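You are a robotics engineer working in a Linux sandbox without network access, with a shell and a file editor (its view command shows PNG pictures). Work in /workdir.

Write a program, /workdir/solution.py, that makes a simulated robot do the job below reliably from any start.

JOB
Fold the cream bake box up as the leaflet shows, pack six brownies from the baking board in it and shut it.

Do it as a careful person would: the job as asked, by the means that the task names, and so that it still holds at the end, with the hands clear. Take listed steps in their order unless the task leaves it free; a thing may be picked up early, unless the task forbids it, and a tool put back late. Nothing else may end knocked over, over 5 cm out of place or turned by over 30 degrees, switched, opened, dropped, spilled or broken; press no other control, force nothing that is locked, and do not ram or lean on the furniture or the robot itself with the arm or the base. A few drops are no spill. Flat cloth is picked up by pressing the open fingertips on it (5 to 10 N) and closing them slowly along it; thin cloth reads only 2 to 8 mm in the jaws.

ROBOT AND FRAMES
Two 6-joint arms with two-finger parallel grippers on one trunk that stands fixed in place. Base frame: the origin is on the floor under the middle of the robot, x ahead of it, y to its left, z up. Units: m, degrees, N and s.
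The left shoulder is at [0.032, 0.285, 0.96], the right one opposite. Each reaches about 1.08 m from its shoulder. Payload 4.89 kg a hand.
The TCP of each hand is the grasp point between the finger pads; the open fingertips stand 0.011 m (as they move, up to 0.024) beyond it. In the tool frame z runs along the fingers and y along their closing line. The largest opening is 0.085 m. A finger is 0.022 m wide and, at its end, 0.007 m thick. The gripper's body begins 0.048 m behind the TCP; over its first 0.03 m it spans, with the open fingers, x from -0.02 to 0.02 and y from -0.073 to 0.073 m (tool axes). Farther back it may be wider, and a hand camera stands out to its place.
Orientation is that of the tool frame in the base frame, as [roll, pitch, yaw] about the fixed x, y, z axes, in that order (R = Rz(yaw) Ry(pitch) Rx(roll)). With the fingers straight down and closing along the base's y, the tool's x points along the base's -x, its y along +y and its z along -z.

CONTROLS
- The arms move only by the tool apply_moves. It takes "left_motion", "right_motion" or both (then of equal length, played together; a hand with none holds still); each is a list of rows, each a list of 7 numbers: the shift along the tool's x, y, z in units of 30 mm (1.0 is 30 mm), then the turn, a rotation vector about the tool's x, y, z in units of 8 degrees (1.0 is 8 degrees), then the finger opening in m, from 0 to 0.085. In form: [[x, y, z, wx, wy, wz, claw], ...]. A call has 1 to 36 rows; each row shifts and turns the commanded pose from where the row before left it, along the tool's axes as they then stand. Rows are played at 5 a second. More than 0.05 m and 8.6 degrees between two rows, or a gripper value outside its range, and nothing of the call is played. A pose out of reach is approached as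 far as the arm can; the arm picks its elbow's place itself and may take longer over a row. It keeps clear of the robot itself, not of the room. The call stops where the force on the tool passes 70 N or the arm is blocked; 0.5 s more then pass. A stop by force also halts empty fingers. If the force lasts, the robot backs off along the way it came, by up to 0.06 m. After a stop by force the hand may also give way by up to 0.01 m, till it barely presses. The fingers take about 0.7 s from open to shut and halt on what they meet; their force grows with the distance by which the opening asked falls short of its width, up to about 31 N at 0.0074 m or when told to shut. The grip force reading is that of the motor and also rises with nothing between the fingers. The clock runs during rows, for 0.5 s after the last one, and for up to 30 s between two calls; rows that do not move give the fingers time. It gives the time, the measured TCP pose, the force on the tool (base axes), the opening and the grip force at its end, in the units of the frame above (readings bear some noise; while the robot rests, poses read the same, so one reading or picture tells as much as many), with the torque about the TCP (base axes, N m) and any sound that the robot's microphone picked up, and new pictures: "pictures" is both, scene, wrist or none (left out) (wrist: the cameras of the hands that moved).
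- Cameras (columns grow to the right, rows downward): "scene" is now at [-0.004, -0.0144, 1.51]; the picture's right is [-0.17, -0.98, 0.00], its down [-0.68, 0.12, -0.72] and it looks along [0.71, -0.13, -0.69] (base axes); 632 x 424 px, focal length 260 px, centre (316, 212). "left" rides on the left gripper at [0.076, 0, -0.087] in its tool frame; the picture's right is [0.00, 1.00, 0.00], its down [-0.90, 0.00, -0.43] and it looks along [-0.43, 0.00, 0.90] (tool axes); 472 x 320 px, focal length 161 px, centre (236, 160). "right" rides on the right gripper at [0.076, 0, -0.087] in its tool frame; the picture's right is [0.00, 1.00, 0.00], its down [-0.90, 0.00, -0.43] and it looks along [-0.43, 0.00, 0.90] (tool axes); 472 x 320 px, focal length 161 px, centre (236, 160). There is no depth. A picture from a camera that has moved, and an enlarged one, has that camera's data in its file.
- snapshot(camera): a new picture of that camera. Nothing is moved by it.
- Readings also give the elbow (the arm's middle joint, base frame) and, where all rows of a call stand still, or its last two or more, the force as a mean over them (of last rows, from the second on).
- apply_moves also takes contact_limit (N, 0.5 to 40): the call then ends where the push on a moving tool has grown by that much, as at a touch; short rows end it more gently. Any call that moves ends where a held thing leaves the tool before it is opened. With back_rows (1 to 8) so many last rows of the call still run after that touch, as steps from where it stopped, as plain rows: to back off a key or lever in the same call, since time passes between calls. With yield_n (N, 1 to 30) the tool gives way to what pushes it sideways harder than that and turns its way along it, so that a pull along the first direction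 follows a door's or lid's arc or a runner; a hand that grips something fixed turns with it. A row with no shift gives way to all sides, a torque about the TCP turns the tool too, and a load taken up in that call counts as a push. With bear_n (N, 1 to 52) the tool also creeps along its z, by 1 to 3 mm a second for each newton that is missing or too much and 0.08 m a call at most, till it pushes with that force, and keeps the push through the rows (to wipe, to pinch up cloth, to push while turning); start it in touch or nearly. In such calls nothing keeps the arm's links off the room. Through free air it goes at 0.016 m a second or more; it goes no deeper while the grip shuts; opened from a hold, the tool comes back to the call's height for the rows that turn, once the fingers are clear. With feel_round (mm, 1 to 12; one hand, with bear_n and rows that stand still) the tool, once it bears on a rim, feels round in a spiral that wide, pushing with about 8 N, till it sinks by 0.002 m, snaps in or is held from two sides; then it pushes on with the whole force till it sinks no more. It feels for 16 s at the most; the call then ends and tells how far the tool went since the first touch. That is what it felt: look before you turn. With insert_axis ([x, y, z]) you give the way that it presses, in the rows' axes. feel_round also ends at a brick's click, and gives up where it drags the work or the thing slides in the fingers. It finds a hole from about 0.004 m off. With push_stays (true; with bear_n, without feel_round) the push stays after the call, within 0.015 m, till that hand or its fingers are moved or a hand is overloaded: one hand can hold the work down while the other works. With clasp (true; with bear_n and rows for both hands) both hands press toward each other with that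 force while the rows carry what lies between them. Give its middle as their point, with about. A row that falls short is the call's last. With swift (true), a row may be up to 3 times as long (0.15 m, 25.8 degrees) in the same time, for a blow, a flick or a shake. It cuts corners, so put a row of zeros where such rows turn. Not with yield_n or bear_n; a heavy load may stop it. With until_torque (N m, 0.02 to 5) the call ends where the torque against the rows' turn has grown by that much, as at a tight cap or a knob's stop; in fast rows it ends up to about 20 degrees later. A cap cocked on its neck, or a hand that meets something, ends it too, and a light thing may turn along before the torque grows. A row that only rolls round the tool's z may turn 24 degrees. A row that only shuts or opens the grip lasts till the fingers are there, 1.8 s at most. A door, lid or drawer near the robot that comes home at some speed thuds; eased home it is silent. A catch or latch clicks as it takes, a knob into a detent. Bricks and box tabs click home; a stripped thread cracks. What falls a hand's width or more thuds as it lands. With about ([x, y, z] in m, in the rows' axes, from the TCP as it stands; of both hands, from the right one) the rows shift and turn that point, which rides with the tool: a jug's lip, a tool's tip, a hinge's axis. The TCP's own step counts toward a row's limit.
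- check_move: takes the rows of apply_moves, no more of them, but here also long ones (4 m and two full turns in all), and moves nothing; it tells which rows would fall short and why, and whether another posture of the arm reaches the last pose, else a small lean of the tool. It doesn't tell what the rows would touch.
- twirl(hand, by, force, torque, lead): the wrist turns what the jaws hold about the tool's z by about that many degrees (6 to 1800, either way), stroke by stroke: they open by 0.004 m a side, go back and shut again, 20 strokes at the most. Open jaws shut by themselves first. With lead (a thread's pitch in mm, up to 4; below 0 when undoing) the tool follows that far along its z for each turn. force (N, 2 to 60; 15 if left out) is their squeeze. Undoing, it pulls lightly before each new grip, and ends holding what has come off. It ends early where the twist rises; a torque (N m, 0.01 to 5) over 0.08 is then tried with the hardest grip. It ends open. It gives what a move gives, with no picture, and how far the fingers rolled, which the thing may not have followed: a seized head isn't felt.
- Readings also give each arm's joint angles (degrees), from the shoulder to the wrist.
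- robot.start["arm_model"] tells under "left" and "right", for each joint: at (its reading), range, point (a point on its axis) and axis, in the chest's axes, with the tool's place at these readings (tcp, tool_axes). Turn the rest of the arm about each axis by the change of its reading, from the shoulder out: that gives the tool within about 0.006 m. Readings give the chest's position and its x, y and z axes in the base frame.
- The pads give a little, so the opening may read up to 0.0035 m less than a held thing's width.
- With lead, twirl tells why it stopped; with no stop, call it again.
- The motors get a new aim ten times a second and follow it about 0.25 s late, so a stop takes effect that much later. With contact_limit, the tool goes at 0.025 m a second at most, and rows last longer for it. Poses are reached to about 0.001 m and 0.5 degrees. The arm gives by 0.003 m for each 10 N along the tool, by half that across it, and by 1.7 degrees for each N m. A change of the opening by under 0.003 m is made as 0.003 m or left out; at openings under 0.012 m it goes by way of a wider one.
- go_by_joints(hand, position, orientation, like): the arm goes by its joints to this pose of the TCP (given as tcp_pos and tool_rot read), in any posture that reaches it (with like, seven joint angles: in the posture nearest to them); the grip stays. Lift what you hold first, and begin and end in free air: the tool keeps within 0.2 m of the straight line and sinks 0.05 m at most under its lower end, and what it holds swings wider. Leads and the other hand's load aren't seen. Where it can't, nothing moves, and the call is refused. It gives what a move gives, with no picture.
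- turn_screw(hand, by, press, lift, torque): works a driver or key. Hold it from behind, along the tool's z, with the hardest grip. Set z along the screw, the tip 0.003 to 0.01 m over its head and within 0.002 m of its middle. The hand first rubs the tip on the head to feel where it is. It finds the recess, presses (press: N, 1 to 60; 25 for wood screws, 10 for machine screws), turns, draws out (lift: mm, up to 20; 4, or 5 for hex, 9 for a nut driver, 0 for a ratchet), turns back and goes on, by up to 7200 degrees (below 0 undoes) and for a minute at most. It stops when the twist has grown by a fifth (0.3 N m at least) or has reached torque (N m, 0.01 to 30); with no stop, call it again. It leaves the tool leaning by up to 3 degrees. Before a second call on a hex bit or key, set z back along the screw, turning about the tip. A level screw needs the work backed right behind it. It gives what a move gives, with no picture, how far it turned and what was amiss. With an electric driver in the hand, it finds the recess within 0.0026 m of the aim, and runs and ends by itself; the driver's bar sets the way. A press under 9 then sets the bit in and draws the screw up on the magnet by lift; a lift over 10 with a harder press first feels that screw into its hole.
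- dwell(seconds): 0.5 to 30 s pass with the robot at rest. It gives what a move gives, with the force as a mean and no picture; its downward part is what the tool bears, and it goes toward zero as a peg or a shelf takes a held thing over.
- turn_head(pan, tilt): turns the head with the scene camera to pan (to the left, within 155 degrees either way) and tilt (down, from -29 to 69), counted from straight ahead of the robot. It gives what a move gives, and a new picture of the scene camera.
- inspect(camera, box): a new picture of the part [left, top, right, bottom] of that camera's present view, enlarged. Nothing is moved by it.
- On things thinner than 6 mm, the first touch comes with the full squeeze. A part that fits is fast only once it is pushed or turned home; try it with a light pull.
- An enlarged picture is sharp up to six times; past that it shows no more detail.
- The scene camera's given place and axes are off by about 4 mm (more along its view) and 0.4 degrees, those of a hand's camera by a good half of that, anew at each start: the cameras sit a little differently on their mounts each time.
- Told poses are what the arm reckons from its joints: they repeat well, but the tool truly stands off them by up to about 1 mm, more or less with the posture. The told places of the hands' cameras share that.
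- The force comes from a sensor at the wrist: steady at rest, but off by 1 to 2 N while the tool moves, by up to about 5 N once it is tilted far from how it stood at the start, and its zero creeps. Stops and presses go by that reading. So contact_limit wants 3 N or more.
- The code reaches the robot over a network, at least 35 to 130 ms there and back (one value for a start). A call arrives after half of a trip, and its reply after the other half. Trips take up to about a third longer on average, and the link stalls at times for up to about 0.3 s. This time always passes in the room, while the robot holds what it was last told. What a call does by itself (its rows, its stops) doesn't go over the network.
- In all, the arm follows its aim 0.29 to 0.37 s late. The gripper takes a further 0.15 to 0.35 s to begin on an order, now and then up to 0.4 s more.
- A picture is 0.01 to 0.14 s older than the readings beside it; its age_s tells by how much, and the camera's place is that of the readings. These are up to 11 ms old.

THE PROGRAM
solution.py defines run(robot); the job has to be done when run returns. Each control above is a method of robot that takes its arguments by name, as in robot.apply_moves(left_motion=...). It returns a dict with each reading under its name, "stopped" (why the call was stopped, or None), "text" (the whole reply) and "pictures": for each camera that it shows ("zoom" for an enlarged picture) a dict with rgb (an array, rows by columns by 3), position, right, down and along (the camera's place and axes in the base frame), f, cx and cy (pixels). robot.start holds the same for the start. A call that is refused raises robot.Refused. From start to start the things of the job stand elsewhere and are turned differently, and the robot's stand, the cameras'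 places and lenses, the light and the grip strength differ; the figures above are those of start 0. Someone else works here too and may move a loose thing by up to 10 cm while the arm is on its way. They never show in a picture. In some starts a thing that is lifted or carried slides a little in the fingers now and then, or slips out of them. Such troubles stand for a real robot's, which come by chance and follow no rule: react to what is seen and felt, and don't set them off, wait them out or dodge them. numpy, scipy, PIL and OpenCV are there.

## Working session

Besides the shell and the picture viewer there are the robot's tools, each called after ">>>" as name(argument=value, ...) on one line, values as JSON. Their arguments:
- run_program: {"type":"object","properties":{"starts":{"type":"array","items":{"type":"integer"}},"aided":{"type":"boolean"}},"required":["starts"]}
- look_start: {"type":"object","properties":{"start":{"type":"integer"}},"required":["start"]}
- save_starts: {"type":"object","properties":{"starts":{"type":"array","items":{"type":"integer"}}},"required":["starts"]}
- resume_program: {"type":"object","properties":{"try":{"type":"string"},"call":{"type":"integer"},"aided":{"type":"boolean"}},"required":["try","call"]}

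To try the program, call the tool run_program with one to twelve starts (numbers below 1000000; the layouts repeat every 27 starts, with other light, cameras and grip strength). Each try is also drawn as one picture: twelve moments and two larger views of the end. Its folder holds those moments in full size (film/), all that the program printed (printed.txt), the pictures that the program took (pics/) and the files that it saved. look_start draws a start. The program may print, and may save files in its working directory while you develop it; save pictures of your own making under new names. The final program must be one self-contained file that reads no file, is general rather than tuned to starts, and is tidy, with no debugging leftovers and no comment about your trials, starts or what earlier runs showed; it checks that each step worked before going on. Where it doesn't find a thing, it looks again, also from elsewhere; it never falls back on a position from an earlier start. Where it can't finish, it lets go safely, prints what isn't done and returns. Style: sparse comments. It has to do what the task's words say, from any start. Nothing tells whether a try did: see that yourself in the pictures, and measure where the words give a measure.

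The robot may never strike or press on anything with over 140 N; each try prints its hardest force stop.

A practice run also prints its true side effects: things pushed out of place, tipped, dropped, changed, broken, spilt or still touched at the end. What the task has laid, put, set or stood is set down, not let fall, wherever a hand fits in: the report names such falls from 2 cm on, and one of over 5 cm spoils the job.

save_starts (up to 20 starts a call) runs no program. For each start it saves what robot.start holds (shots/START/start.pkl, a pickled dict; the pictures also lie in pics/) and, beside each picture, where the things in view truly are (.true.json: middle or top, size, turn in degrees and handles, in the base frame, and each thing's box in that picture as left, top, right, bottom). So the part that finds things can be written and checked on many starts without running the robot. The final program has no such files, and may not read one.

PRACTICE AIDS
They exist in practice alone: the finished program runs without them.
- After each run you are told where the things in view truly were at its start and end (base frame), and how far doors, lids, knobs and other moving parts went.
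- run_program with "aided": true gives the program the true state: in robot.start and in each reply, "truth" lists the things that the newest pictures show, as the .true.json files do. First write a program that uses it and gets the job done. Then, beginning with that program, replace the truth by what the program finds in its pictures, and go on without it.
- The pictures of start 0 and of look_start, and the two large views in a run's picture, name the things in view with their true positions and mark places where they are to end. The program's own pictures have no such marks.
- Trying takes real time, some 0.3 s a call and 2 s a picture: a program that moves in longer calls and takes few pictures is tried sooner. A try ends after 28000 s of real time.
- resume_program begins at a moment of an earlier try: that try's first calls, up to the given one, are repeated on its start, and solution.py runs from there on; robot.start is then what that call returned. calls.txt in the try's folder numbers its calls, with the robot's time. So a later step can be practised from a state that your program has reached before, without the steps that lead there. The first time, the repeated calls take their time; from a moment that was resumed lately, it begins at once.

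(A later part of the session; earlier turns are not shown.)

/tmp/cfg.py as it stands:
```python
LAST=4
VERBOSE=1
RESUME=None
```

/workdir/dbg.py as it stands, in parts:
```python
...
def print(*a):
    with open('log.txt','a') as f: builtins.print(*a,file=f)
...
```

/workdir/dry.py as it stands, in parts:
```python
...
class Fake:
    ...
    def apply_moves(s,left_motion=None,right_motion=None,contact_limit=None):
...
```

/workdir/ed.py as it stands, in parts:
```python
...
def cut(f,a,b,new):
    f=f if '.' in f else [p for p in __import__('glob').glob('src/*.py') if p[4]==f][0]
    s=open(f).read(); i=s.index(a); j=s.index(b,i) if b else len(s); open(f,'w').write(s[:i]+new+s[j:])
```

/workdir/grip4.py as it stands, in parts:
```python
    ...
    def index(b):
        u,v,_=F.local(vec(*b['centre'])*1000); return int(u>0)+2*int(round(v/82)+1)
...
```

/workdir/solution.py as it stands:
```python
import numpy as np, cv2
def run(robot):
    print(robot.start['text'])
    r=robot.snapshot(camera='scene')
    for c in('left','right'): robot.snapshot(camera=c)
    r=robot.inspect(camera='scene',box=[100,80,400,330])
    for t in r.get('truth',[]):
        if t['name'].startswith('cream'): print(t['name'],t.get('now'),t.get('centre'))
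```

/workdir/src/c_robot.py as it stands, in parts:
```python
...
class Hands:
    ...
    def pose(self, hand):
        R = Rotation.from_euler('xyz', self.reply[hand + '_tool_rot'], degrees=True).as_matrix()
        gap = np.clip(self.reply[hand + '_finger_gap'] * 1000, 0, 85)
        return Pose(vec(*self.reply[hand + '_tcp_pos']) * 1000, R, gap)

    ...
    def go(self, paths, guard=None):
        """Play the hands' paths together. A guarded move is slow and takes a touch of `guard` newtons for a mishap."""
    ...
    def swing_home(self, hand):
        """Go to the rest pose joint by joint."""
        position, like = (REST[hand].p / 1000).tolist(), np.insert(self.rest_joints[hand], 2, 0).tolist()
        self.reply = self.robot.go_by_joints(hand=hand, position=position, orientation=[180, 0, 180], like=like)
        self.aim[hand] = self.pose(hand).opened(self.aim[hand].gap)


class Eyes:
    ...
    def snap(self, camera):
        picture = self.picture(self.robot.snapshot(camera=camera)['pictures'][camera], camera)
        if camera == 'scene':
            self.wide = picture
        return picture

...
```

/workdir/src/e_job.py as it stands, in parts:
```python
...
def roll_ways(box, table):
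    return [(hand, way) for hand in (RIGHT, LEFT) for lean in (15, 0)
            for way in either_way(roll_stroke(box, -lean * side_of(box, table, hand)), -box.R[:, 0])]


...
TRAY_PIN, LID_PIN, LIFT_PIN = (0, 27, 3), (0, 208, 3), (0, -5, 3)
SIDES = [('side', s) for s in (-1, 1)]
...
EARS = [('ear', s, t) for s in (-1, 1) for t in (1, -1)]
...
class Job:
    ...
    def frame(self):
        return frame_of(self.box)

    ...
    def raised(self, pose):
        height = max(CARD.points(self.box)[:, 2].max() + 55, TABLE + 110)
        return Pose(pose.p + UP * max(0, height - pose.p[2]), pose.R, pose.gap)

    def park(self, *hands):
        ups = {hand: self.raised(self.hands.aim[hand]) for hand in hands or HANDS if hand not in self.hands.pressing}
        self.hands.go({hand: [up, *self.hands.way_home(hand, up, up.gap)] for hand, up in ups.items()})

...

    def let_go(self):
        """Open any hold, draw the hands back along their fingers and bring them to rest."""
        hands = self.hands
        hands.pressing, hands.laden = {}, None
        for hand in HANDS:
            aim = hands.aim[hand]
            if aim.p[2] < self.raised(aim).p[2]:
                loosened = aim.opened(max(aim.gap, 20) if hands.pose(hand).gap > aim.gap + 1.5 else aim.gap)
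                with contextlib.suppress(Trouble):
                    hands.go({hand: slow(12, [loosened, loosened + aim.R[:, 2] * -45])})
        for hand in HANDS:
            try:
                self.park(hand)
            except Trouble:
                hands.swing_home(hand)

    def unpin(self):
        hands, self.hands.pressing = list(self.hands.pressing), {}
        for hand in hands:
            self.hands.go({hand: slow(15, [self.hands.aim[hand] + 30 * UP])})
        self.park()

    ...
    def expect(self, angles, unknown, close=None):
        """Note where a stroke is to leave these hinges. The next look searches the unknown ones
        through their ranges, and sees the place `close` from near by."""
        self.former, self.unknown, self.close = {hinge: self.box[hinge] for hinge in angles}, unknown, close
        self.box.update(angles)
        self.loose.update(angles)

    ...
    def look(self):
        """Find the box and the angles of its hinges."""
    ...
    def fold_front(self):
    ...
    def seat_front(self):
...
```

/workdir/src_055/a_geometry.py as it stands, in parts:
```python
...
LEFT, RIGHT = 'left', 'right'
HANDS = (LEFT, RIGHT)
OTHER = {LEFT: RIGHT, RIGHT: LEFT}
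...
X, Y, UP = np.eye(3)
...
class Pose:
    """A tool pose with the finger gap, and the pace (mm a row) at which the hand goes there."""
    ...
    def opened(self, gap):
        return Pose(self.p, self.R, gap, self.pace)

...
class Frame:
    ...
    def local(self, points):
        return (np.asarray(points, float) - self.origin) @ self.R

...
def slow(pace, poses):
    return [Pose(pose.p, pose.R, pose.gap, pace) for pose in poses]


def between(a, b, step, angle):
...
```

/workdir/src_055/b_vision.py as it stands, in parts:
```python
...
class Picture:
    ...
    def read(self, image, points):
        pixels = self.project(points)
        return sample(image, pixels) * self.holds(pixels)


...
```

>>> resume_program(try="057_start113", call=152, aided=true)

```text
start 113: the program ran to its end; ended at 294 s after 4 calls; force stops 1, the hardest at 70 N; side effects: bake box is still touched; bake box front is still touched; bake box inner is still touched; picture: runs/064_start113/film.png
truly, at the start (base frame, m): cream bake box middle [0.763, 0.232, 0.741], turned -10.0 degrees; brownie middle [0.891, -0.125, 0.761], turned -9.0 degrees; cream bake box inside top [0.764, 0.233, 0.743], turned -10.0 degrees; brownie middle [0.952, -0.219, 0.761], turned -11.0 degrees; brownie middle [0.966, -0.137, 0.761], turned -6.0 degrees; brownie middle [0.864, -0.288, 0.761], turned -10.0 degrees; brownie middle [0.939, -0.301, 0.761], turned -14.0 degrees; brownie middle [0.877, -0.207, 0.761], turned -9.0 degrees; cream bake box left side middle [0.653, 0.251, 0.741], turned to 0.0 degrees (shut 90.0, open 0.0); cream bake box left front ear middle [0.632, 0.136, 0.741], turned to -0.0 degrees (shut 90.0, open 0.0); cream bake box left back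 ear middle [0.674, 0.366, 0.741], turned to 0.0 degrees (shut 90.0, open 0.0); cream bake box front wall middle [0.743, 0.116, 0.741], turned to -0.0 degrees (shut 90.0, open 0.0); cream bake box wall top middle [0.738, 0.088, 0.741], turned to -0.0 degrees (shut 90.0, open 0.0); cream bake box inner wall middle [0.733, 0.06, 0.741], turned to 0.0 degrees (shut 90.0, open 0.0); cream bake box back wall middle [0.784, 0.347, 0.741], turned to -0.0 degrees (shut 90.0, open 0.0); cream bake box left lid wing middle [0.704, 0.479, 0.741], turned to 0.0 degrees (shut 90.0, open 0.0)
truly, at the end (base frame, m): cream bake box middle [0.642, 0.082, 0.742], turned -91.0 degrees; brownie middle [0.891, -0.125, 0.761], turned -9.0 degrees; cream bake box inside top [0.643, 0.082, 0.744], turned -91.0 degrees; brownie middle [0.952, -0.219, 0.761], turned -11.0 degrees; brownie middle [0.966, -0.137, 0.761], turned -6.0 degrees; brownie middle [0.939, -0.301, 0.761], turned -14.0 degrees; brownie middle [0.877, -0.207, 0.761], turned -9.0 degrees; cream bake box wall top middle [0.554, 0.084, 0.795], turned to 67.9 degrees (shut 90.0, open 0.0); cream bake box inner wall middle [0.557, 0.083, 0.771], turned to 112.1 degrees (shut 90.0, open 0.0); cream bake box front wall middle [0.55, 0.084, 0.768], turned to 90.5 degrees (shut 90.0, open 0.0); cream bake box right front ear middle [0.553, 0.026, 0.768], turned to 90.0 degrees (shut 90.0, open 0.0); cream bake box left side middle [0.643, 0.168, 0.768], turned to 90.4 degrees (shut 90.0, open 0.0); cream bake box left back ear middle [0.732, 0.139, 0.767], turned to 88.4 degrees (shut 90.0, open 0.0); cream bake box right back ear middle [0.73, 0.023, 0.767], turned to 88.4 degrees (shut 90.0, open 0.0); cream bake box right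 side middle [0.64, -0.004, 0.768], turned to 90.0 degrees (shut 90.0, open 0.0); cream bake box back wall middle [0.759, 0.08, 0.741], turned to 0.4 degrees (shut 90.0, open 0.0)
truly, parts that move: cream bake box left side turns from 90 (shut) to 0 (open) degrees: 0 at the start, 0 to 150.9 on the way, 90.4 at the end; cream bake box left front ear turns from 90 (shut) to 0 (open) degrees: -0 at the start, -43.8 to 90 on the way, 90 at the end; cream bake box left back ear turns from 90 (shut) to 0 (open) degrees: 0 at the start, -43.8 to 89.7 on the way, 88.4 at the end; cream bake box front wall turns from 90 (shut) to 0 (open) degrees: -0 at the start, -0.2 to 90.5 on the way, 90.5 at the end; cream bake box wall top turns from 90 (shut) to 0 (open) degrees: -0 at the start, -0 to 90.3 on the way, 67.9 at the end; cream bake box inner wall turns from 90 (shut) to 0 (open) degrees: 0 at the start, 0 to 112.1 on the way, 112.1 at the end; cream bake box back wall turns from 90 (shut) to 0 (open) degrees: -0 at the start, -0 to 0.4 on the way, 0.4 at the end; cream bake box left lid wing turns from 90 (shut) to 0 (open) degrees: 0 at the start, 0 to 0 on the way, 0 at the end
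time_s: 294.0
left_tcp_pos: [0.6623, 0.0925, 0.7682]
left_tool_rot: [-179.1, -25.1, -90.7]
left_wrist_force: [-0.9, 0.9, 4.9]
left_moment: [0.2, -0.02, 0.04]
left_finger_gap: 0.0441
left_grasp_force: 0.6
left_joint angles: [8.5, 40.8, 0.0, 99.8, 145.1, 65.2, 98.9]
left_elbow: [0.3341, 0.372, 1.282]
right_tcp_pos: [0.5544, 0.0771, 0.7846]
right_tool_rot: [-174.5, -14.7, 87.9]
right_wrist_force: [-3.7, 0.0, 5.8]
right_moment: [-0.29, -1.3, 0.04]
right_finger_gap: 0.012
right_grasp_force: 43.5
right_joint angles: [28.7, 40.7, 0.0, 92.9, 136.3, 74.5, 120.4]
right_elbow: [0.3, -0.2809, 1.282]
left joints allow a turn about the tool's z of: [270.0, -70.0]
right joints allow a turn about the tool's z of: [50.0, -290.0]
chest position: [-0.0002, -0.0, 0.9598]
chest axes: [[1.0, 0.0, 0.0002], [0.0, 1.0, 0.0], [-0.0002, 0.0, 1.0]]
head pan, tilt: [0.1, 35.5]
stops so far: 1, the hardest at 70 N
stopped in row 36 (left hand): the force on the tool passed its limit at 70 N (the readings are from after the stop); the commanded pose is now the measured one
cream bake box None [0.642, 0.082, 0.742]
cream bake box inside None None
cream bake box wall top 67.9 [0.554, 0.084, 0.795]
cream bake box inner wall 112.1 [0.557, 0.083, 0.771]
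cream bake box front wall 90.5 [0.55, 0.084, 0.768]
cream bake box right front ear 90.0 [0.553, 0.026, 0.768]
cream bake box left side 90.4 [0.643, 0.168, 0.768]
cream bake box left back ear 88.4 [0.732, 0.139, 0.767]
cream bake box right back ear 88.4 [0.73, 0.023, 0.767]
cream bake box right side 90.0 [0.64, -0.004, 0.768]
cream bake box back wall 0.4 [0.759, 0.08, 0.741]
```

```bash
cd /workdir && cat build.sh && grep "^{'k': 3," runs/063_start113/states.txt | cut -c1-900 && cat > probe.py <<'E'

# ======== probe
np.set_printoptions(suppress=True,precision=1,linewidth=200)
def run(robot):
    robot.start['arm_model']=ST['model']
    j=Job(robot); h=j.hands
    j.box={**ST['box'],'x':642.,'y':82.,'yaw':-91.}; j.table=Frame(*ST['table']); j.board=ST['board']; j.brownies=ST['brownies']
    for a,b in ST['mounts'].items(): j.eyes.mounts[a][:]=b
    h.rest_joints={k:np.array(q) for k,q in ST['rest'].items()}
    def show(tag):
        r=h.reply; print(tag,*[(k[0],np.array(r[k+'_tcp_pos'])*1000,np.array(r[k+'_wrist_force']),round(r[k+'_finger_gap']*1000,1),r[k+'_grasp_force']) for k in HANDS],(r['stopped'] or '')[:70],re.findall('heard.*',r['text']))
    show('start')
    now=h.pose(RIGHT)
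    stroke=max((w for hand,w in roll_ways(j.frame,j.table) if hand==RIGHT),key=lambda w:np.trace(w[0].R.T@now.R))
    print(stroke[0].p-now.p,np.trace(stroke[0].R.T@now.R))
    h.aim[RIGHT]=stroke[0]; h.aim[LEFT].gap=44
    path=[p for a,b in zip(stroke,stroke[1:]) for p in between(a,b,b.pace,min(8,.57*b.pace))]
    rows=h.rows(RIGHT,path); print(len(rows))
    for a,b in zip(CUTS,CUTS[1:]):
        part=rows[a:b]
        h.reply=robot.apply_moves(right_motion=part,left_motion=[[0.]*6+[.044]]*len(part)); show(f'{a}-{b}')
        if h.reply['stopped']: break
E
mk(){ (echo "ST=$(grep "^{'k': 3," runs/063_start113/states.txt)"; echo "$1") > /tmp/cfg.py; sh build.sh probe.py /tmp/cfg.py; }; mk "CUTS=[0,20,24,26,28,30,32,33,34,35,36,37,38,40,44]"; python3 -c "import solution"
```

```text
#!/bin/sh
cat src/a_geometry.py src/b_vision.py src/c_robot.py src/d_strokes.py src/e_job.py src/f_pack.py "$@" > ${OUT:-solution.py}; python3 -m py_compile ${OUT:-solution.py}
{'k': 3, 'n': 135, 'box': {'x': 632.93, 'y': 80.97, 'z': 740.0, 'yaw': -90.76, 'front': 0.0, 'top': 0.0, 'inner': 0.0, 'back': 0.0, 'lid': 0.0, 'flap': 0.0, ('side', -1): 84.2, ('wing', -1): 0.0, ('ear', -1, -1): 87.46, ('ear', -1, 1): 89.78, ('side', 1): 88.41, ('wing', 1): 0.0, ('ear', 1, -1): 90.09, ('ear', 1, 1): 91.11}, 'loose': [('side', 1), ('side', -1), ('ear', 1, 1), ('ear', -1, -1), ('ear', -1, 1), ('ear', 1, -1)], 'table': [615.490604360065, 39.95301279630888, 740.0, -0.17379310344827736], 'board': {'x': 921.91, 'y': -214.08, 'z': 740.0, 'yaw': -9.45, 'front': 0.0, 'top': 0.0, 'inner': 0.0, 'back': 0.0, 'lid': 0.0, 'flap': 0.0, ('side', -1): 0.0, ('wing', -1): 0.0, ('ear', -1, -1): 0.0, ('ear', -1, 1): 0.0, ('side', 1): 0.0, ('wing', 1): 0.0, ('ear', 1, -1): 0.0, ('ear', 1, 1): 0.0}, 'brownies': [{'x': 876.19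, 'y': -206.18, 'z': 750.0, 'yaw': -9.16, 'support': 0.98}, {'x': 890
```

>>> resume_program(try="057_start113", call=151)

```text
start 113: the program ran to its end; ended at 297 s after 5 calls; force stops 0; side effects: bake box is still touched; bake box front is still touched; bake box inner is still touched; picture: runs/065_start113/film.png
truly, at the start (base frame, m): cream bake box middle [0.763, 0.232, 0.741], turned -10.0 degrees; brownie middle [0.891, -0.125, 0.761], turned -9.0 degrees; cream bake box inside top [0.764, 0.233, 0.743], turned -10.0 degrees; brownie middle [0.952, -0.219, 0.761], turned -11.0 degrees; brownie middle [0.966, -0.137, 0.761], turned -6.0 degrees; brownie middle [0.864, -0.288, 0.761], turned -10.0 degrees; brownie middle [0.939, -0.301, 0.761], turned -14.0 degrees; brownie middle [0.877, -0.207, 0.761], turned -9.0 degrees; cream bake box left side middle [0.653, 0.251, 0.741], turned to 0.0 degrees (shut 90.0, open 0.0); cream bake box left front ear middle [0.632, 0.136, 0.741], turned to -0.0 degrees (shut 90.0, open 0.0); cream bake box left back ear middle [0.674, 0.366, 0.741], turned to 0.0 degrees (shut 90.0, open 0.0); cream bake box front wall middle [0.743, 0.116, 0.741], turned to -0.0 degrees (shut 90.0, open 0.0); cream bake box wall top middle [0.738, 0.088, 0.741], turned to -0.0 degrees (shut 90.0, open 0.0); cream bake box inner wall middle [0.733, 0.06, 0.741], turned to 0.0 degrees (shut 90.0, open 0.0); cream bake box back wall middle [0.784, 0.347, 0.741], turned to -0.0 degrees (shut 90.0, open 0.0); cream bake box left lid wing middle [0.704, 0.479, 0.741], turned to 0.0 degrees (shut 90.0, open 0.0)
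truly, at the end (base frame, m): cream bake box middle [0.637, 0.082, 0.741], turned -91.0 degrees; brownie middle [0.891, -0.125, 0.761], turned -9.0 degrees; cream bake box inside top [0.639, 0.082, 0.743], turned -91.0 degrees; brownie middle [0.952, -0.219, 0.761], turned -11.0 degrees; brownie middle [0.966, -0.137, 0.761], turned -6.0 degrees; brownie middle [0.864, -0.288, 0.761], turned -10.0 degrees; brownie middle [0.939, -0.301, 0.761], turned -14.0 degrees; brownie middle [0.877, -0.207, 0.761], turned -9.0 degrees; cream bake box inner wall middle [0.567, 0.083, 0.771], turned to 47.8 degrees (shut 90.0, open 0.0); cream bake box wall top middle [0.55, 0.083, 0.792], turned to 97.7 degrees (shut 90.0, open 0.0); cream bake box front wall middle [0.546, 0.084, 0.767], turned to 90.5 degrees (shut 90.0, open 0.0); cream bake box right front ear middle [0.548, 0.026, 0.767], turned to 90.0 degrees (shut 90.0, open 0.0); cream bake box left front ear middle [0.55, 0.14, 0.767], turned to 90.1 degrees (shut 90.0, open 0.0); cream bake box left side middle [0.639, 0.168, 0.767], turned to 90.6 degrees (shut 90.0, open 0.0); cream bake box left back ear middle [0.727, 0.138, 0.767], turned to 88.5 degrees (shut 90.0, open 0.0); cream bake box right back ear middle [0.725, 0.023, 0.767], turned to 88.5 degrees (shut 90.0, open 0.0)
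truly, parts that move: cream bake box left side turns from 90 (shut) to 0 (open) degrees: 0 at the start, 0 to 150.9 on the way, 90.6 at the end; cream bake box left front ear turns from 90 (shut) to 0 (open) degrees: -0 at the start, -43.8 to 93.7 on the way, 90.1 at the end; cream bake box left back ear turns from 90 (shut) to 0 (open) degrees: 0 at the start, -43.8 to 89.7 on the way, 88.5 at the end; cream bake box front wall turns from 90 (shut) to 0 (open) degrees: -0 at the start, -0.2 to 90.5 on the way, 90.5 at the end; cream bake box wall top turns from 90 (shut) to 0 (open) degrees: -0 at the start, -0 to 98.3 on the way, 97.7 at the end; cream bake box inner wall turns from 90 (shut) to 0 (open) degrees: 0 at the start, 0 to 47.8 on the way, 47.8 at the end; cream bake box back wall turns from 90 (shut) to 0 (open) degrees: -0 at the start, -0 to 0.1 on the way, 0 at the end; cream bake box left lid wing turns from 90 (shut) to 0 (open) degrees: 0 at the start, 0 to 0 on the way, 0 at the end
start ('l', array([660.2,  91.4, 766.5]), array([-3.9, -1.4, 35.5]), 45.6, 7.8) ('r', array([442.4,  79.3, 804.7]), array([1.1, 3.8, 2.9]), 47.7, 0.1)  []
[ 6.   0.5 -0.3] 2.999997710356647
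66
0-20 ('l', array([660.3,  91.4, 766.5]), array([-2.9, -1.4, 35.6]), 45.6, 8.3) ('r', array([550.6,  77.5, 796.2]), array([1.4, 3.5, 5.8]), 42.0, 1.2)  []
20-24 ('l', array([660.3,  91.4, 766.5]), array([-3.5, -0.9, 35.1]), 45.6, 8.2) ('r', array([554.5,  77.3, 791.9]), array([1.4, 1.8, 6.8]), 37.6, 2.1)  []
24-26 ('l', array([660.3,  91.4, 766.5]), array([-3.8, -1. , 36. ]), 45.6, 7.9) ('r', array([556.7,  77.2, 788.6]), array([1.9, 2.4, 5.2]), 37.2, 1.6)  []
26-28 ('l', array([660.3,  91.4, 766.5]), array([-3. , -1.2, 35.5]), 46.0, 8.0) ('r', array([558.2,  76.8, 784.5]), array([0.4, 1.6, 5.4]), 31.5, 2.7)  []
28-30 ('l', array([660.9,  91.4, 767.3]), array([-0.1, -0.3,  3.7]), 43.5, 0.4) ('r', array([560.3,  76.7, 782.7]), array([-1.4,  1.5,  1.3]), 31.9, 2.9) stopped in row 2 (right hand): the held thing left the tool; the comma []
```

```bash
cd /workdir && python3 - <<'E'
s=open('probe.py').read()
a=s.index("    for a,b in zip(CUTS")
s=s[:a]+'''    pin=h.pose(LEFT).opened(44)+UP*-14.6; h.aim[LEFT]=pin; h.pressing={LEFT:pin}; h.rest_joints=h.rest_joints
    for k,p in enumerate(path): 
        if 26<k<52: print(k+1,j.frame.local(p.p),round(p.gap),end=' | ')
    print()
    for a,b in zip(CUTS,CUTS[1:]):
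        try: h.go({RIGHT:path[a:b]})
        except Trouble as t: show(f'{a}-{b} T'); break
        show(f'{a}-{b}')
'''
open('probe.py','w').write(s)
E
cat > mk.sh <<'E'
(echo "ST=$(grep "^{'k': 3," runs/063_start113/states.txt)"; echo "$1") > /tmp/cfg.py; sh build.sh ${P:-probe.py} /tmp/cfg.py
E
sh mk.sh "CUTS=[0,33,34,35,36,37,38,40,42,44,46,48,50,52]"
```

```text
(no output)
```

>>> resume_program(try="057_start113", call=151)

```text
start 113: the program ran to its end; ended at 306 s after 13 calls; force stops 0; side effects: bake box is still touched; bake box front is still touched; bake box inner is still touched; picture: runs/066_start113/film.png
truly, at the start (base frame, m): cream bake box middle [0.763, 0.232, 0.741], turned -10.0 degrees; brownie middle [0.891, -0.125, 0.761], turned -9.0 degrees; cream bake box inside top [0.764, 0.233, 0.743], turned -10.0 degrees; brownie middle [0.952, -0.219, 0.761], turned -11.0 degrees; brownie middle [0.966, -0.137, 0.761], turned -6.0 degrees; brownie middle [0.864, -0.288, 0.761], turned -10.0 degrees; brownie middle [0.939, -0.301, 0.761], turned -14.0 degrees; brownie middle [0.877, -0.207, 0.761], turned -9.0 degrees; cream bake box left side middle [0.653, 0.251, 0.741], turned to 0.0 degrees (shut 90.0, open 0.0); cream bake box left front ear middle [0.632, 0.136, 0.741], turned to -0.0 degrees (shut 90.0, open 0.0); cream bake box left back ear middle [0.674, 0.366, 0.741], turned to 0.0 degrees (shut 90.0, open 0.0); cream bake box front wall middle [0.743, 0.116, 0.741], turned to -0.0 degrees (shut 90.0, open 0.0); cream bake box wall top middle [0.738, 0.088, 0.741], turned to -0.0 degrees (shut 90.0, open 0.0); cream bake box inner wall middle [0.733, 0.06, 0.741], turned to 0.0 degrees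 (shut 90.0, open 0.0); cream bake box back wall middle [0.784, 0.347, 0.741], turned to -0.0 degrees (shut 90.0, open 0.0); cream bake box left lid wing middle [0.704, 0.479, 0.741], turned to 0.0 degrees (shut 90.0, open 0.0)
truly, at the end (base frame, m): cream bake box middle [0.639, 0.082, 0.741], turned -91.0 degrees; brownie middle [0.891, -0.125, 0.761], turned -9.0 degrees; cream bake box inside top [0.64, 0.082, 0.743], turned -91.0 degrees; brownie middle [0.952, -0.219, 0.761], turned -11.0 degrees; brownie middle [0.966, -0.137, 0.761], turned -6.0 degrees; brownie middle [0.939, -0.301, 0.761], turned -14.0 degrees; cream bake box wall top middle [0.551, 0.084, 0.794], turned to 71.7 degrees (shut 90.0, open 0.0); cream bake box inner wall middle [0.554, 0.083, 0.769], turned to 108.4 degrees (shut 90.0, open 0.0); cream bake box front wall middle [0.547, 0.084, 0.767], turned to 90.5 degrees (shut 90.0, open 0.0); cream bake box right front ear middle [0.55, 0.026, 0.767], turned to 90.0 degrees (shut 90.0, open 0.0); cream bake box left front ear middle [0.551, 0.14, 0.767], turned to 90.0 degrees (shut 90.0, open 0.0); cream bake box left side middle [0.64, 0.168, 0.767], turned to 90.7 degrees (shut 90.0, open 0.0); cream bake box left back ear middle [0.729, 0.138, 0.767], turned to 88.4 degrees (shut 90.0, open 0.0); cream bake box right back ear middle [0.727, 0.023, 0.767], turned to 88.4 degrees (shut 90.0, open 0.0); cream bake box right side middle [0.637, -0.004, 0.767], turned to 90.2 degrees (shut 90.0, open 0.0); cream bake box back wall middle [0.756, 0.08, 0.741], turned to -0.0 degrees (shut 90.0, open 0.0)
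truly, parts that move: cream bake box left side turns from 90 (shut) to 0 (open) degrees: 0 at the start, 0 to 90.7 on the way, 90.7 at the end; cream bake box left front ear turns from 90 (shut) to 0 (open) degrees: -0 at the start, -0 to 91.5 on the way, 90 at the end; cream bake box left back ear turns from 90 (shut) to 0 (open) degrees: 0 at the start, 0 to 88.5 on the way, 88.4 at the end; cream bake box front wall turns from 90 (shut) to 0 (open) degrees: -0 at the start, -0 to 90.5 on the way, 90.5 at the end; cream bake box wall top turns from 90 (shut) to 0 (open) degrees: -0 at the start, -0 to 98 on the way, 71.7 at the end; cream bake box inner wall turns from 90 (shut) to 0 (open) degrees: 0 at the start, 0 to 111.5 on the way, 108.4 at the end; cream bake box back wall turns from 90 (shut) to 0 (open) degrees: -0 at the start, -0 to -0 on the way, -0 at the end; cream bake box left lid wing turns from 90 (shut) to 0 (open) degrees: 0 at the start, 0 to 0 on the way, 0 at the end
| 37 [  6.2 -82.3  41.6] 0 | 38 [  6.2 -82.3  41.6] 0 | 39 [  6.3 -85.2  43.2] 0 | 40 [  6.3 -85.2  43.2] 0 | 41 [  6.3 -85.2  43.2] 0 | 42 [  6.3 -86.6  44.3] 0 | 43 [  6.3 -86.6  44.3] 0 | 44 [  6.3 -89.2  44.6] 0 | 45 [  6.3 -89.2  44.6] 0 | 46 [  6.3 -89.2  38.6] 0 | 47 [  6.3 -89.2  32.6] 0 | 48 [  6.3 -89.2  32.6] 0 | 49 [  6.3 -89.2  32.6] 0 | 50 [  6.3 -89.2  32.6] 0 | 51 [  6.3 -89.2  32.6] 0 | 52 [  6.3 -89.2  32.6] 0 | 
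0-33 ('l', array([660.2,  91.4, 766.5]), array([-3.3, -1.1, 35.7]), 45.6, 8.5) ('r', array([558.4,  76.8, 781.7]), array([2.4, 0.9, 3.6]), 31.5, 1.1)  []
33-34 ('l', array([660.7,  91.7, 766.2]), array([ 0.5, -0.9, 32.6]), 46.0, 8.5) ('r', array([553.1,  77.1, 783. ]), array([-14.7,  -0.8,   7.9]), 12.3, 43.5)  []
34-35 ('l', array([660.8,  91.7, 766.1]), array([ 0.6, -0.6, 32.8]), 46.0, 8.3) ('r', array([553.2,  77.2, 783. ]), array([-13.6,  -0.8,   7.6]), 12.3, 43.7)  []
35-36 ('l', array([660.9,  91.7, 766.1]), array([ 0. , -0.9, 33.3]), 46.0, 8.3) ('r', array([553.4,  77.2, 783. ]), array([-3.5, -0.6,  2.5]), 12.7, 43.8)  []
36-37 ('l', array([660.9,  91.7, 766.1]), array([ 0.2, -1.1, 32.9]), 46.0, 9.3) ('r', array([553.5,  77.2, 782.9]), array([-3.7,  0.1,  4. ]), 13.1, 43.7)  []
37-38 ('l', array([660.9,  91.7, 766.1]), array([ 0.1, -1.2, 33.1]), 46.4, 9.2) ('r', array([553.5,  77.2, 782.9]), array([-2.9,  0.6,  3.8]), 13.1, 43.5)  []
38-40 ('l', array([660.8,  91.7, 766.1]), array([-1. , -0.9, 33.9]), 46.0, 9.0) ('r', array([553.4,  77.2, 782.9]), array([ 6.7,  1.9, -3.2]), 12.7, 43.2)  []
40-42 ('l', array([660.7,  91.6, 766.2]), array([-1.9, -0.8, 35. ]), 46.0, 8.8) ('r', array([553.1,  77.1, 783. ]), array([10.3,  2.4, -7. ]), 12.7, 43.6)  []
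42-44 ('l', array([660.1,  91.2, 766.2]), array([-3.7, -0.8, 35.2]), 46.0, 8.2) ('r', array([551.9,  77.1, 782.9]), array([13.7,  2.6, -7.3]), 12.7, 42.9)  []
44-46 ('l', array([660.1,  91.2, 766.2]), array([-2.9, -0.8, 34.6]), 46.0, 8.2) ('r', array([551.7,  77. , 782.9]), array([9.6, 1.4, 6.9]), 12.7, 43.3)  []
46-48 ('l', array([660. ,  91.2, 766.2]), array([-2.6, -0.8, 33.9]), 46.0, 8.4) ('r', array([551.7,  77.1, 782.8]), array([ 5.8, -0.4, 20. ]), 12.7, 43.3)  []
48-50 ('l', array([660. ,  91.2, 766.2]), array([-3. , -0.8, 34.1]), 46.0, 7.7) ('r', array([551.7,  77.1, 782.7]), array([ 5.3, -0.3, 19.7]), 13.1, 43.4)  []
50-52 ('l', array([659.9,  91.2, 766.2]), array([-2.8, -0.4, 34. ]), 46.0, 8.6) ('r', array([551.6,  77.2, 782.6]), array([ 5.7, -0.2, 19.7]), 13.1, 43.2)  []
```

```bash
cd /workdir && python3 - <<'E'
from ed import *
cut('e','    def let_go(self):','    def unpin(self):','''    def draw_back(self, hand):
        """Open a pinch and draw the hand back along its fingers, then up into free air."""
        aim, gap = self.hands.aim[hand], self.hands.pose(hand).gap
        if aim.p[2] < self.raised(aim).p[2]:
            loose = aim.opened(gap + 18) if aim.gap + 1 < gap < 40 else aim
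            back = loose + aim.R[:, 2] * -45
            with contextlib.suppress(Trouble):
                self.hands.go({hand: [*slow(12, [loose] * 4 + [back]), self.raised(back)]})

    def let_go(self):
        """Bring the hands to rest. One that holds the card down leaves last, so that the other cannot drag it along."""
        self.hands.laden = None
        for holder in self.hands.pressing:
            self.draw_back(OTHER[holder])
        self.hands.pressing = {}
        for hand in HANDS:
            self.draw_back(hand)
        for hand in HANDS:
            try:
                self.park(hand)
            except Trouble:
                self.hands.swing_home(hand)

''')
E
sed -n '/def draw_back/,/def teams/p' src/e_job.py; sed -n '/^class Pose/,/^class Frame/p;/^def slow/,/^def /p;/^def between/,/^def /p' src/a_geometry.py
cat > probe2.py <<'E'

# ======== probe
np.set_printoptions(suppress=True,precision=1,linewidth=200)
def run(robot):
    robot.start['arm_model']=ST['model']
    j=Job(robot); h=j.hands
    j.box={**ST['box'],'x':636.,'y':82.,'yaw':-91.,'front':38,'top':49}; j.table=Frame(*ST['table']); j.board=ST['board']; j.brownies=ST['brownies']
    j.loose=set(ST['loose'])|{'front','top'}; j.stand=(15,-90)
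    for a,b in ST['mounts'].items(): j.eyes.mounts[a][:]=b
    h.rest_joints={k:np.array(q) for k,q in ST['rest'].items()}
    j.eyes.snap('scene')
    h.aim[RIGHT].gap=0; h.aim[LEFT].gap=44
    h.pressing={LEFT:Pose((660.2,91.4,766.5-14.6),h.aim[LEFT].R,44,9)}; j.pinned_at=TRAY_PIN
    j.expect({'front': 90, 'top': 80, 'inner': 100, **dict.fromkeys(SIDES + EARS, 90)},{'front': (0, 100), 'inner': (0, 130), 'top': (0, 110)}, (0, -50, 50))
    st=lambda:print({k:round(float(j.box[k])) for k in('x','y','yaw','front','top','inner')},h.clicks,h.reply['time_s'])
    j.let_go(); j.look(); st(); j.fold_front(); st(); j.seat_front(); st()
E
P=probe2.py sh mk.sh ""
```

```text
    def draw_back(self, hand):
        """Open a pinch and draw the hand back along its fingers, then up into free air."""
        aim, gap = self.hands.aim[hand], self.hands.pose(hand).gap
        if aim.p[2] < self.raised(aim).p[2]:
            loose = aim.opened(gap + 18) if aim.gap + 1 < gap < 40 else aim
            back = loose + aim.R[:, 2] * -45
            with contextlib.suppress(Trouble):
                self.hands.go({hand: [*slow(12, [loose] * 4 + [back]), self.raised(back)]})

    def let_go(self):
        """Bring the hands to rest. One that holds the card down leaves last, so that the other cannot drag it along."""
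        self.hands.laden = None
        for holder in self.hands.pressing:
            self.draw_back(OTHER[holder])
        self.hands.pressing = {}
        for hand in HANDS:
            self.draw_back(hand)
        for hand in HANDS:
            try:
                self.park(hand)
            except Trouble:
                self.hands.swing_home(hand)

    def unpin(self):
        hands, self.hands.pressing = list(self.hands.pressing), {}
        for hand in hands:
            self.hands.go({hand: slow(15, [self.hands.aim[hand] + 30 * UP])})
        self.park()

    def teams(self, box, ways, at):
class Pose:
    """A tool pose with the finger gap, and the pace (mm a row) at which the hand goes there."""

    def __init__(self, p, R, gap, pace=45):
        self.p, self.R, self.gap, self.pace = np.asarray(p, float), R, float(gap), pace

    def __add__(self, shift):
        return Pose(self.p + shift, self.R, self.gap, self.pace)

    def opened(self, gap):
        return Pose(self.p, self.R, gap, self.pace)

    def rolled(self):
        return Pose(self.p, self.R * (-1, -1, 1), self.gap, self.pace)


class Frame:
def slow(pace, poses):
    return [Pose(pose.p, pose.R, pose.gap, pace) for pose in poses]


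def between(a, b, step, angle):
def between(a, b, step, angle):
    swing = Rotation.from_matrix(a.R.T @ b.R).as_rotvec()
    rows = max(np.linalg.norm(b.p - a.p) / step, np.degrees(np.linalg.norm(swing)) / angle)
    parts = np.linspace(0, 1, max(1, int(np.ceil(rows - 1e-6))) + 1)[1:]
    turns = Rotation.from_rotvec(np.outer(parts, swing)).as_matrix()
    return [Pose(a.p + (b.p - a.p) * t, a.R @ R, b.gap) for t, R in zip(parts, turns)]
```

>>> resume_program(try="057_start113", call=152)

```text
start 113: the program ran to its end; ended at 419 s after 54 calls; force stops 1, the hardest at 70 N; side effects: none; picture: runs/067_start113/film.png
truly, at the start (base frame, m): cream bake box middle [0.763, 0.232, 0.741], turned -10.0 degrees; brownie middle [0.891, -0.125, 0.761], turned -9.0 degrees; cream bake box inside top [0.764, 0.233, 0.743], turned -10.0 degrees; brownie middle [0.952, -0.219, 0.761], turned -11.0 degrees; brownie middle [0.966, -0.137, 0.761], turned -6.0 degrees; brownie middle [0.864, -0.288, 0.761], turned -10.0 degrees; brownie middle [0.939, -0.301, 0.761], turned -14.0 degrees; brownie middle [0.877, -0.207, 0.761], turned -9.0 degrees; cream bake box left side middle [0.653, 0.251, 0.741], turned to 0.0 degrees (shut 90.0, open 0.0); cream bake box left front ear middle [0.632, 0.136, 0.741], turned to -0.0 degrees (shut 90.0, open 0.0); cream bake box left back ear middle [0.674, 0.366, 0.741], turned to 0.0 degrees (shut 90.0, open 0.0); cream bake box front wall middle [0.743, 0.116, 0.741], turned to -0.0 degrees (shut 90.0, open 0.0); cream bake box wall top middle [0.738, 0.088, 0.741], turned to -0.0 degrees (shut 90.0, open 0.0); cream bake box inner wall middle [0.733, 0.06, 0.741], turned to 0.0 degrees (shut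 90.0, open 0.0); cream bake box back wall middle [0.784, 0.347, 0.741], turned to -0.0 degrees (shut 90.0, open 0.0); cream bake box left lid wing middle [0.704, 0.479, 0.741], turned to 0.0 degrees (shut 90.0, open 0.0)
truly, at the end (base frame, m): cream bake box middle [0.765, 0.04, 0.742], turned 0.0 degrees; brownie middle [0.891, -0.125, 0.761], turned -9.0 degrees; cream bake box inside top [0.765, 0.042, 0.743], turned 0.0 degrees; brownie middle [0.952, -0.219, 0.761], turned -11.0 degrees; brownie middle [0.966, -0.137, 0.761], turned -6.0 degrees; brownie middle [0.864, -0.288, 0.761], turned -10.0 degrees; brownie middle [0.939, -0.301, 0.761], turned -14.0 degrees; brownie middle [0.877, -0.207, 0.761], turned -9.0 degrees; cream bake box lid flap middle [0.766, 0.377, 0.742], turned to 0.0 degrees (shut 90.0, open 0.0); cream bake box left lid wing middle [0.664, 0.273, 0.742], turned to 0.0 degrees (shut 90.0, open 0.0)
truly, parts that move: cream bake box left side turns from 90 (shut) to 0 (open) degrees: 0 at the start, 0 to 90.4 on the way, 89.9 at the end; cream bake box left front ear turns from 90 (shut) to 0 (open) degrees: -0 at the start, -0 to 90 on the way, 89.6 at the end; cream bake box left back ear turns from 90 (shut) to 0 (open) degrees: 0 at the start, 0 to 88.4 on the way, 88.3 at the end; cream bake box front wall turns from 90 (shut) to 0 (open) degrees: -0 at the start, -0 to 90.5 on the way, 89.5 at the end; cream bake box wall top turns from 90 (shut) to 0 (open) degrees: -0 at the start, -0 to 93.2 on the way, 93.2 at the end; cream bake box inner wall turns from 90 (shut) to 0 (open) degrees: 0 at the start, 0 to 112 on the way, 86 at the end; cream bake box back wall turns from 90 (shut) to 0 (open) degrees: -0 at the start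, -0.1 to -0 on the way, -0.1 at the end; cream bake box left lid wing turns from 90 (shut) to 0 (open) degrees: 0 at the start, 0 to 0 on the way, 0 at the end
{'x': 639, 'y': 85, 'yaw': -91, 'front': 50, 'top': 49, 'inner': 61} 0 319.9
{'x': 640, 'y': 84, 'yaw': -91, 'front': 89, 'top': 79, 'inner': 92} 0 374.5
{'x': 764, 'y': 40, 'yaw': 0, 'front': 90, 'top': 90, 'inner': 90} 2 419.1
```

```bash
cd /workdir && sh build.sh && cp solution.py final_068.py && rm -rf src_068 && cp -r src src_068 && export OMP_NUM_THREADS=1 && (timeout 500 python3 dry.py 0 2>&1 | tail -5); python3 -m pyflakes solution.py 2>/dev/null; awk 'length>120' solution.py | wc -l
```

```text
  File "<string>", line 1680, in pack_one
  File "<string>", line 720, in grip_softly
  File "<string>", line 642, in pose
TypeError: 'NoneType' object is not subscriptable
0 |l r l @0 l l r|r l l l r r|r r r r v1|@0 l r1|@0 l2 l r r r l|l r|@0 l2 r FAIL pack: TypeError("'NoneType' object is not subscriptable") t=443 looks=49 cpu=3 
0
```

```bash
cd /workdir && grep -n "dwell\|def \|grasp" dry.py | head -50; sed -n 1,60p dry.py | cut -c1-240
```

```text
5:def solve(arm,q,pose,lim):
11:def segdist(a,b,c,d):
15:    def __init__(s,k):
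21:    def dwell(s,seconds): s.t+=seconds
22:    def check_move(s,**k): return {'text':'ok'}
23:    def note(s,k,v):
25:    def limbs(s,h):
28:    def apply_moves(s,left_motion=None,right_motion=None,contact_limit=None):
54:            b=s.pose[h]; s.r.update({h+'_tcp_pos':list(b.p/1000),h+'_tool_rot':list(Rotation.from_matrix(b.R).as_euler('xyz',degrees=True)),h+'_grasp_force':3,h+'_finger_gap':max(b.gap,3)/1000,
58:    def look(s):
62:    def box_in_place(s): s.looks+=1; return True
63:    def find_goods(s): s.park(); s.looks+=2
64:    def count_brownies(s): s.find_goods()
65:    def shows(s,*a): return True
66:    def pack_one(s,b):
71:    def survey(s):
76:    def reach(s,ways):
78:        def count():
81:    def station(s,*a):
83:def fit_brownie(b,*a): return b
84:def settle_brownie(b,*a): return {**b,"support":1}
85:def one(k,du=0):
import pickle,sys,os,time,traceback
os.system('OUT=/tmp/s.py sh build.sh'); exec(open('/tmp/s.py').read())
np.set_printoptions(suppress=True,precision=1,linewidth=200)
L=pickle.load(open('layouts.pkl','rb'))
def solve(arm,q,pose,lim):
    for _ in range(20):
        p,R,P,W=arm.forward(q); e=np.r_[(pose.p-p)/300,Rotation.from_matrix(pose.R@R.T).as_rotvec()]
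        if np.abs(e).max()<1e-3: return q
        J=np.vstack([np.cross(W,p-P).T/300,W.T]); d=J.T@np.linalg.solve(J@J.T+1e-5*np.eye(6),e)
        q=np.clip(q+np.degrees(d)*min(1,.4/np.abs(d).max()),*lim.T)
def segdist(a,b,c,d):
    t=np.linspace(0,1,7)[:,None]; return np.linalg.norm((a+(b-a)*t)[:,None]-(c+(d-c)*t),axis=-1).min()
class Fake:
    class Refused(Exception): pass
    def __init__(s,k):
        r=pickle.load(open(f'shots/{k}/start.pkl','rb')); r.pop('pictures'); s.start=r; s.r=dict(r); s.t=0; s.notes={}; s.stage=''
        s.arm={h:Arm(r['arm_model'][h],r['chest position']) for h in HANDS}
        s.lim={h:np.array(r['arm_model'][h]['range'])[JOINTS]+np.outer([2,2,8,2,2,2],[1,-1]) for h in HANDS}
        s.q={h:vec(*r[h+'_joint angles'])[JOINTS] for h in HANDS}
        s.pose={h:Pose(vec(*r[h+'_tcp_pos'])*1000,Rotation.from_euler('xyz',r[h+'_tool_rot'],degrees=True).as_matrix(),85) for h in HANDS}
    def dwell(s,seconds): s.t+=seconds
    def check_move(s,**k): return {'text':'ok'}
    def note(s,k,v):
        k=(s.stage,k); s.notes[k]=min(s.notes.get(k,1e9),v)
    def limbs(s,h):
        P=s.arm[h].forward(s.q[h])[2]; q=s.pose[h]; a=q.p+np.array([(0,0,-100),(30,0,-95),(85,0,-100),(0,0,5),(0,0,-40),(0,-45,-65),(0,45,-65)])@q.R.T
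        return [(P[2],P[3],45),(P[3],P[4],52),(P[4],P[5],52),(P[5],a[0],42),(a[1],a[2],22),(a[3],a[4],14),(a[5],a[6],25)]
    def apply_moves(s,left_motion=None,right_motion=None,contact_limit=None):
        M={h:m for h,m in((LEFT,left_motion),(RIGHT,right_motion)) if m}; n=len(list(M.values())[0]); s.t+=.5
        for i in range(n):
            dt=.2
            for h,m in M.items():
                row=vec(*m[i]); a=s.pose[h]
                assert np.linalg.norm(row[:3])*30<=50 and np.linalg.norm(row[3:6])*8<=8.6 and 0<=row[6]<=.085,row
                if np.abs(row[:6]).max()<1e-6 and abs(row[6]*1000-a.gap)>1: dt=1.0
                if contact_limit: dt=max(dt,np.linalg.norm(row[:3])*30/25)
                s.pose[h]=b=Pose(a.p+a.R@row[:3]*30,a.R@Rotation.from_rotvec(row[3:6]*8,degrees=True).as_matrix(),row[6]*1000)
                q=solve(s.arm[h],s.q[h],b,s.lim[h])
                if q is None: raise RuntimeError(f'IK {h} {b.p} {s.q[h]}')
                s.q[h]=q
            s.t+=dt
            if i%2==0 or i==n-1:
                A,B=s.limbs(LEFT),s.limbs(RIGHT)
                if np.linalg.norm(s.pose[LEFT].p-s.pose[RIGHT].p)<600: s.note('arms',min(segdist(a,b,c,d)-r-t for a,b,r in A for c,d,t in B))
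                for h in M:
                    if s.pose[h].p[2]<900 and s.stage!='pack':
                        pts=np.vstack(finger_solids(s.pose[h])); low=pts[pts[:,2]<TABLE+36]
                        if len(low): s.note('goods',min(gap_to(low,b,(43,52)) for b in s.job.brownies or [s.job.board]))
                    for a,b,r in (A if h==LEFT else B)[1:5]:
                        for p in(a,b):
                            if s.job.table and r==52: u=s.job.table.local(p); s.note('table',np.hypot(min(u[0],0),max(u[2],0))-70)
                            if s.job.table and p[2]-r<TABLE+300: s.note('leaflet',385+.3*(p[2]-TABLE)-s.job.table.local(p)[0]-r)
        for h in M:
            b=s.pose[h]; s.r.update({h+'_tcp_pos':list(b.p/1000),h+'_tool_rot':list(Rotation.from_matrix(b.R).as_euler('xyz',degrees=True)),h+'_grasp_force':3,h+'_finger_gap':max(b.gap,3)/1000,
              h+'_wrist_force':[0,0,30.*(b.p[2]<TABLE+14 or s.stage=="shut" and b.p[2]<TABLE+64)],h+'_joint angles':list(np.insert(s.q[h],2,0))})
        s.r.update(stopped=None,text='heard: click' if s.stage=='seat_front' else ''); return dict(s.r)
class Dry(Job):
    def look(s):
        s.looks+=1
        if s.close: s.used.append('v%d'%len(s.from_above(s.frame.world(s.close),220)))
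```

```bash
cd /workdir && sed -i 's/def dwell(s,seconds): s.t+=seconds/def dwell(s,seconds): s.t+=seconds; return dict(s.r)/' dry.py && export OMP_NUM_THREADS=1 && (timeout 500 python3 dry.py 0 5 2>&1 | tail -5); cmp solution.py final_068.py
```

```text
5 |l l r @40 l l r|r l l l r r|r r r r v1|@0 l r1|@0 l2 l r r r l|l r|@0 l2 r12(33,-47) r12(-32,-48) r12(32,3) r12(-32,2) r12(32,53) r12(-32,52)|l r l r r l r2 v1 t=679 looks=74 cpu=5 
0 |l r l @0 l l r|r l l l r r|r r r r v1|@0 l r1|@0 l2 l r r r l|l r|@0 l2 r12(33,-47) r12(-32,-48) r12(32,3) r12(-32,2) r12(32,53) r12(-32,52)|l r l r r l r2 v1 t=686 looks=74 cpu=5 
```

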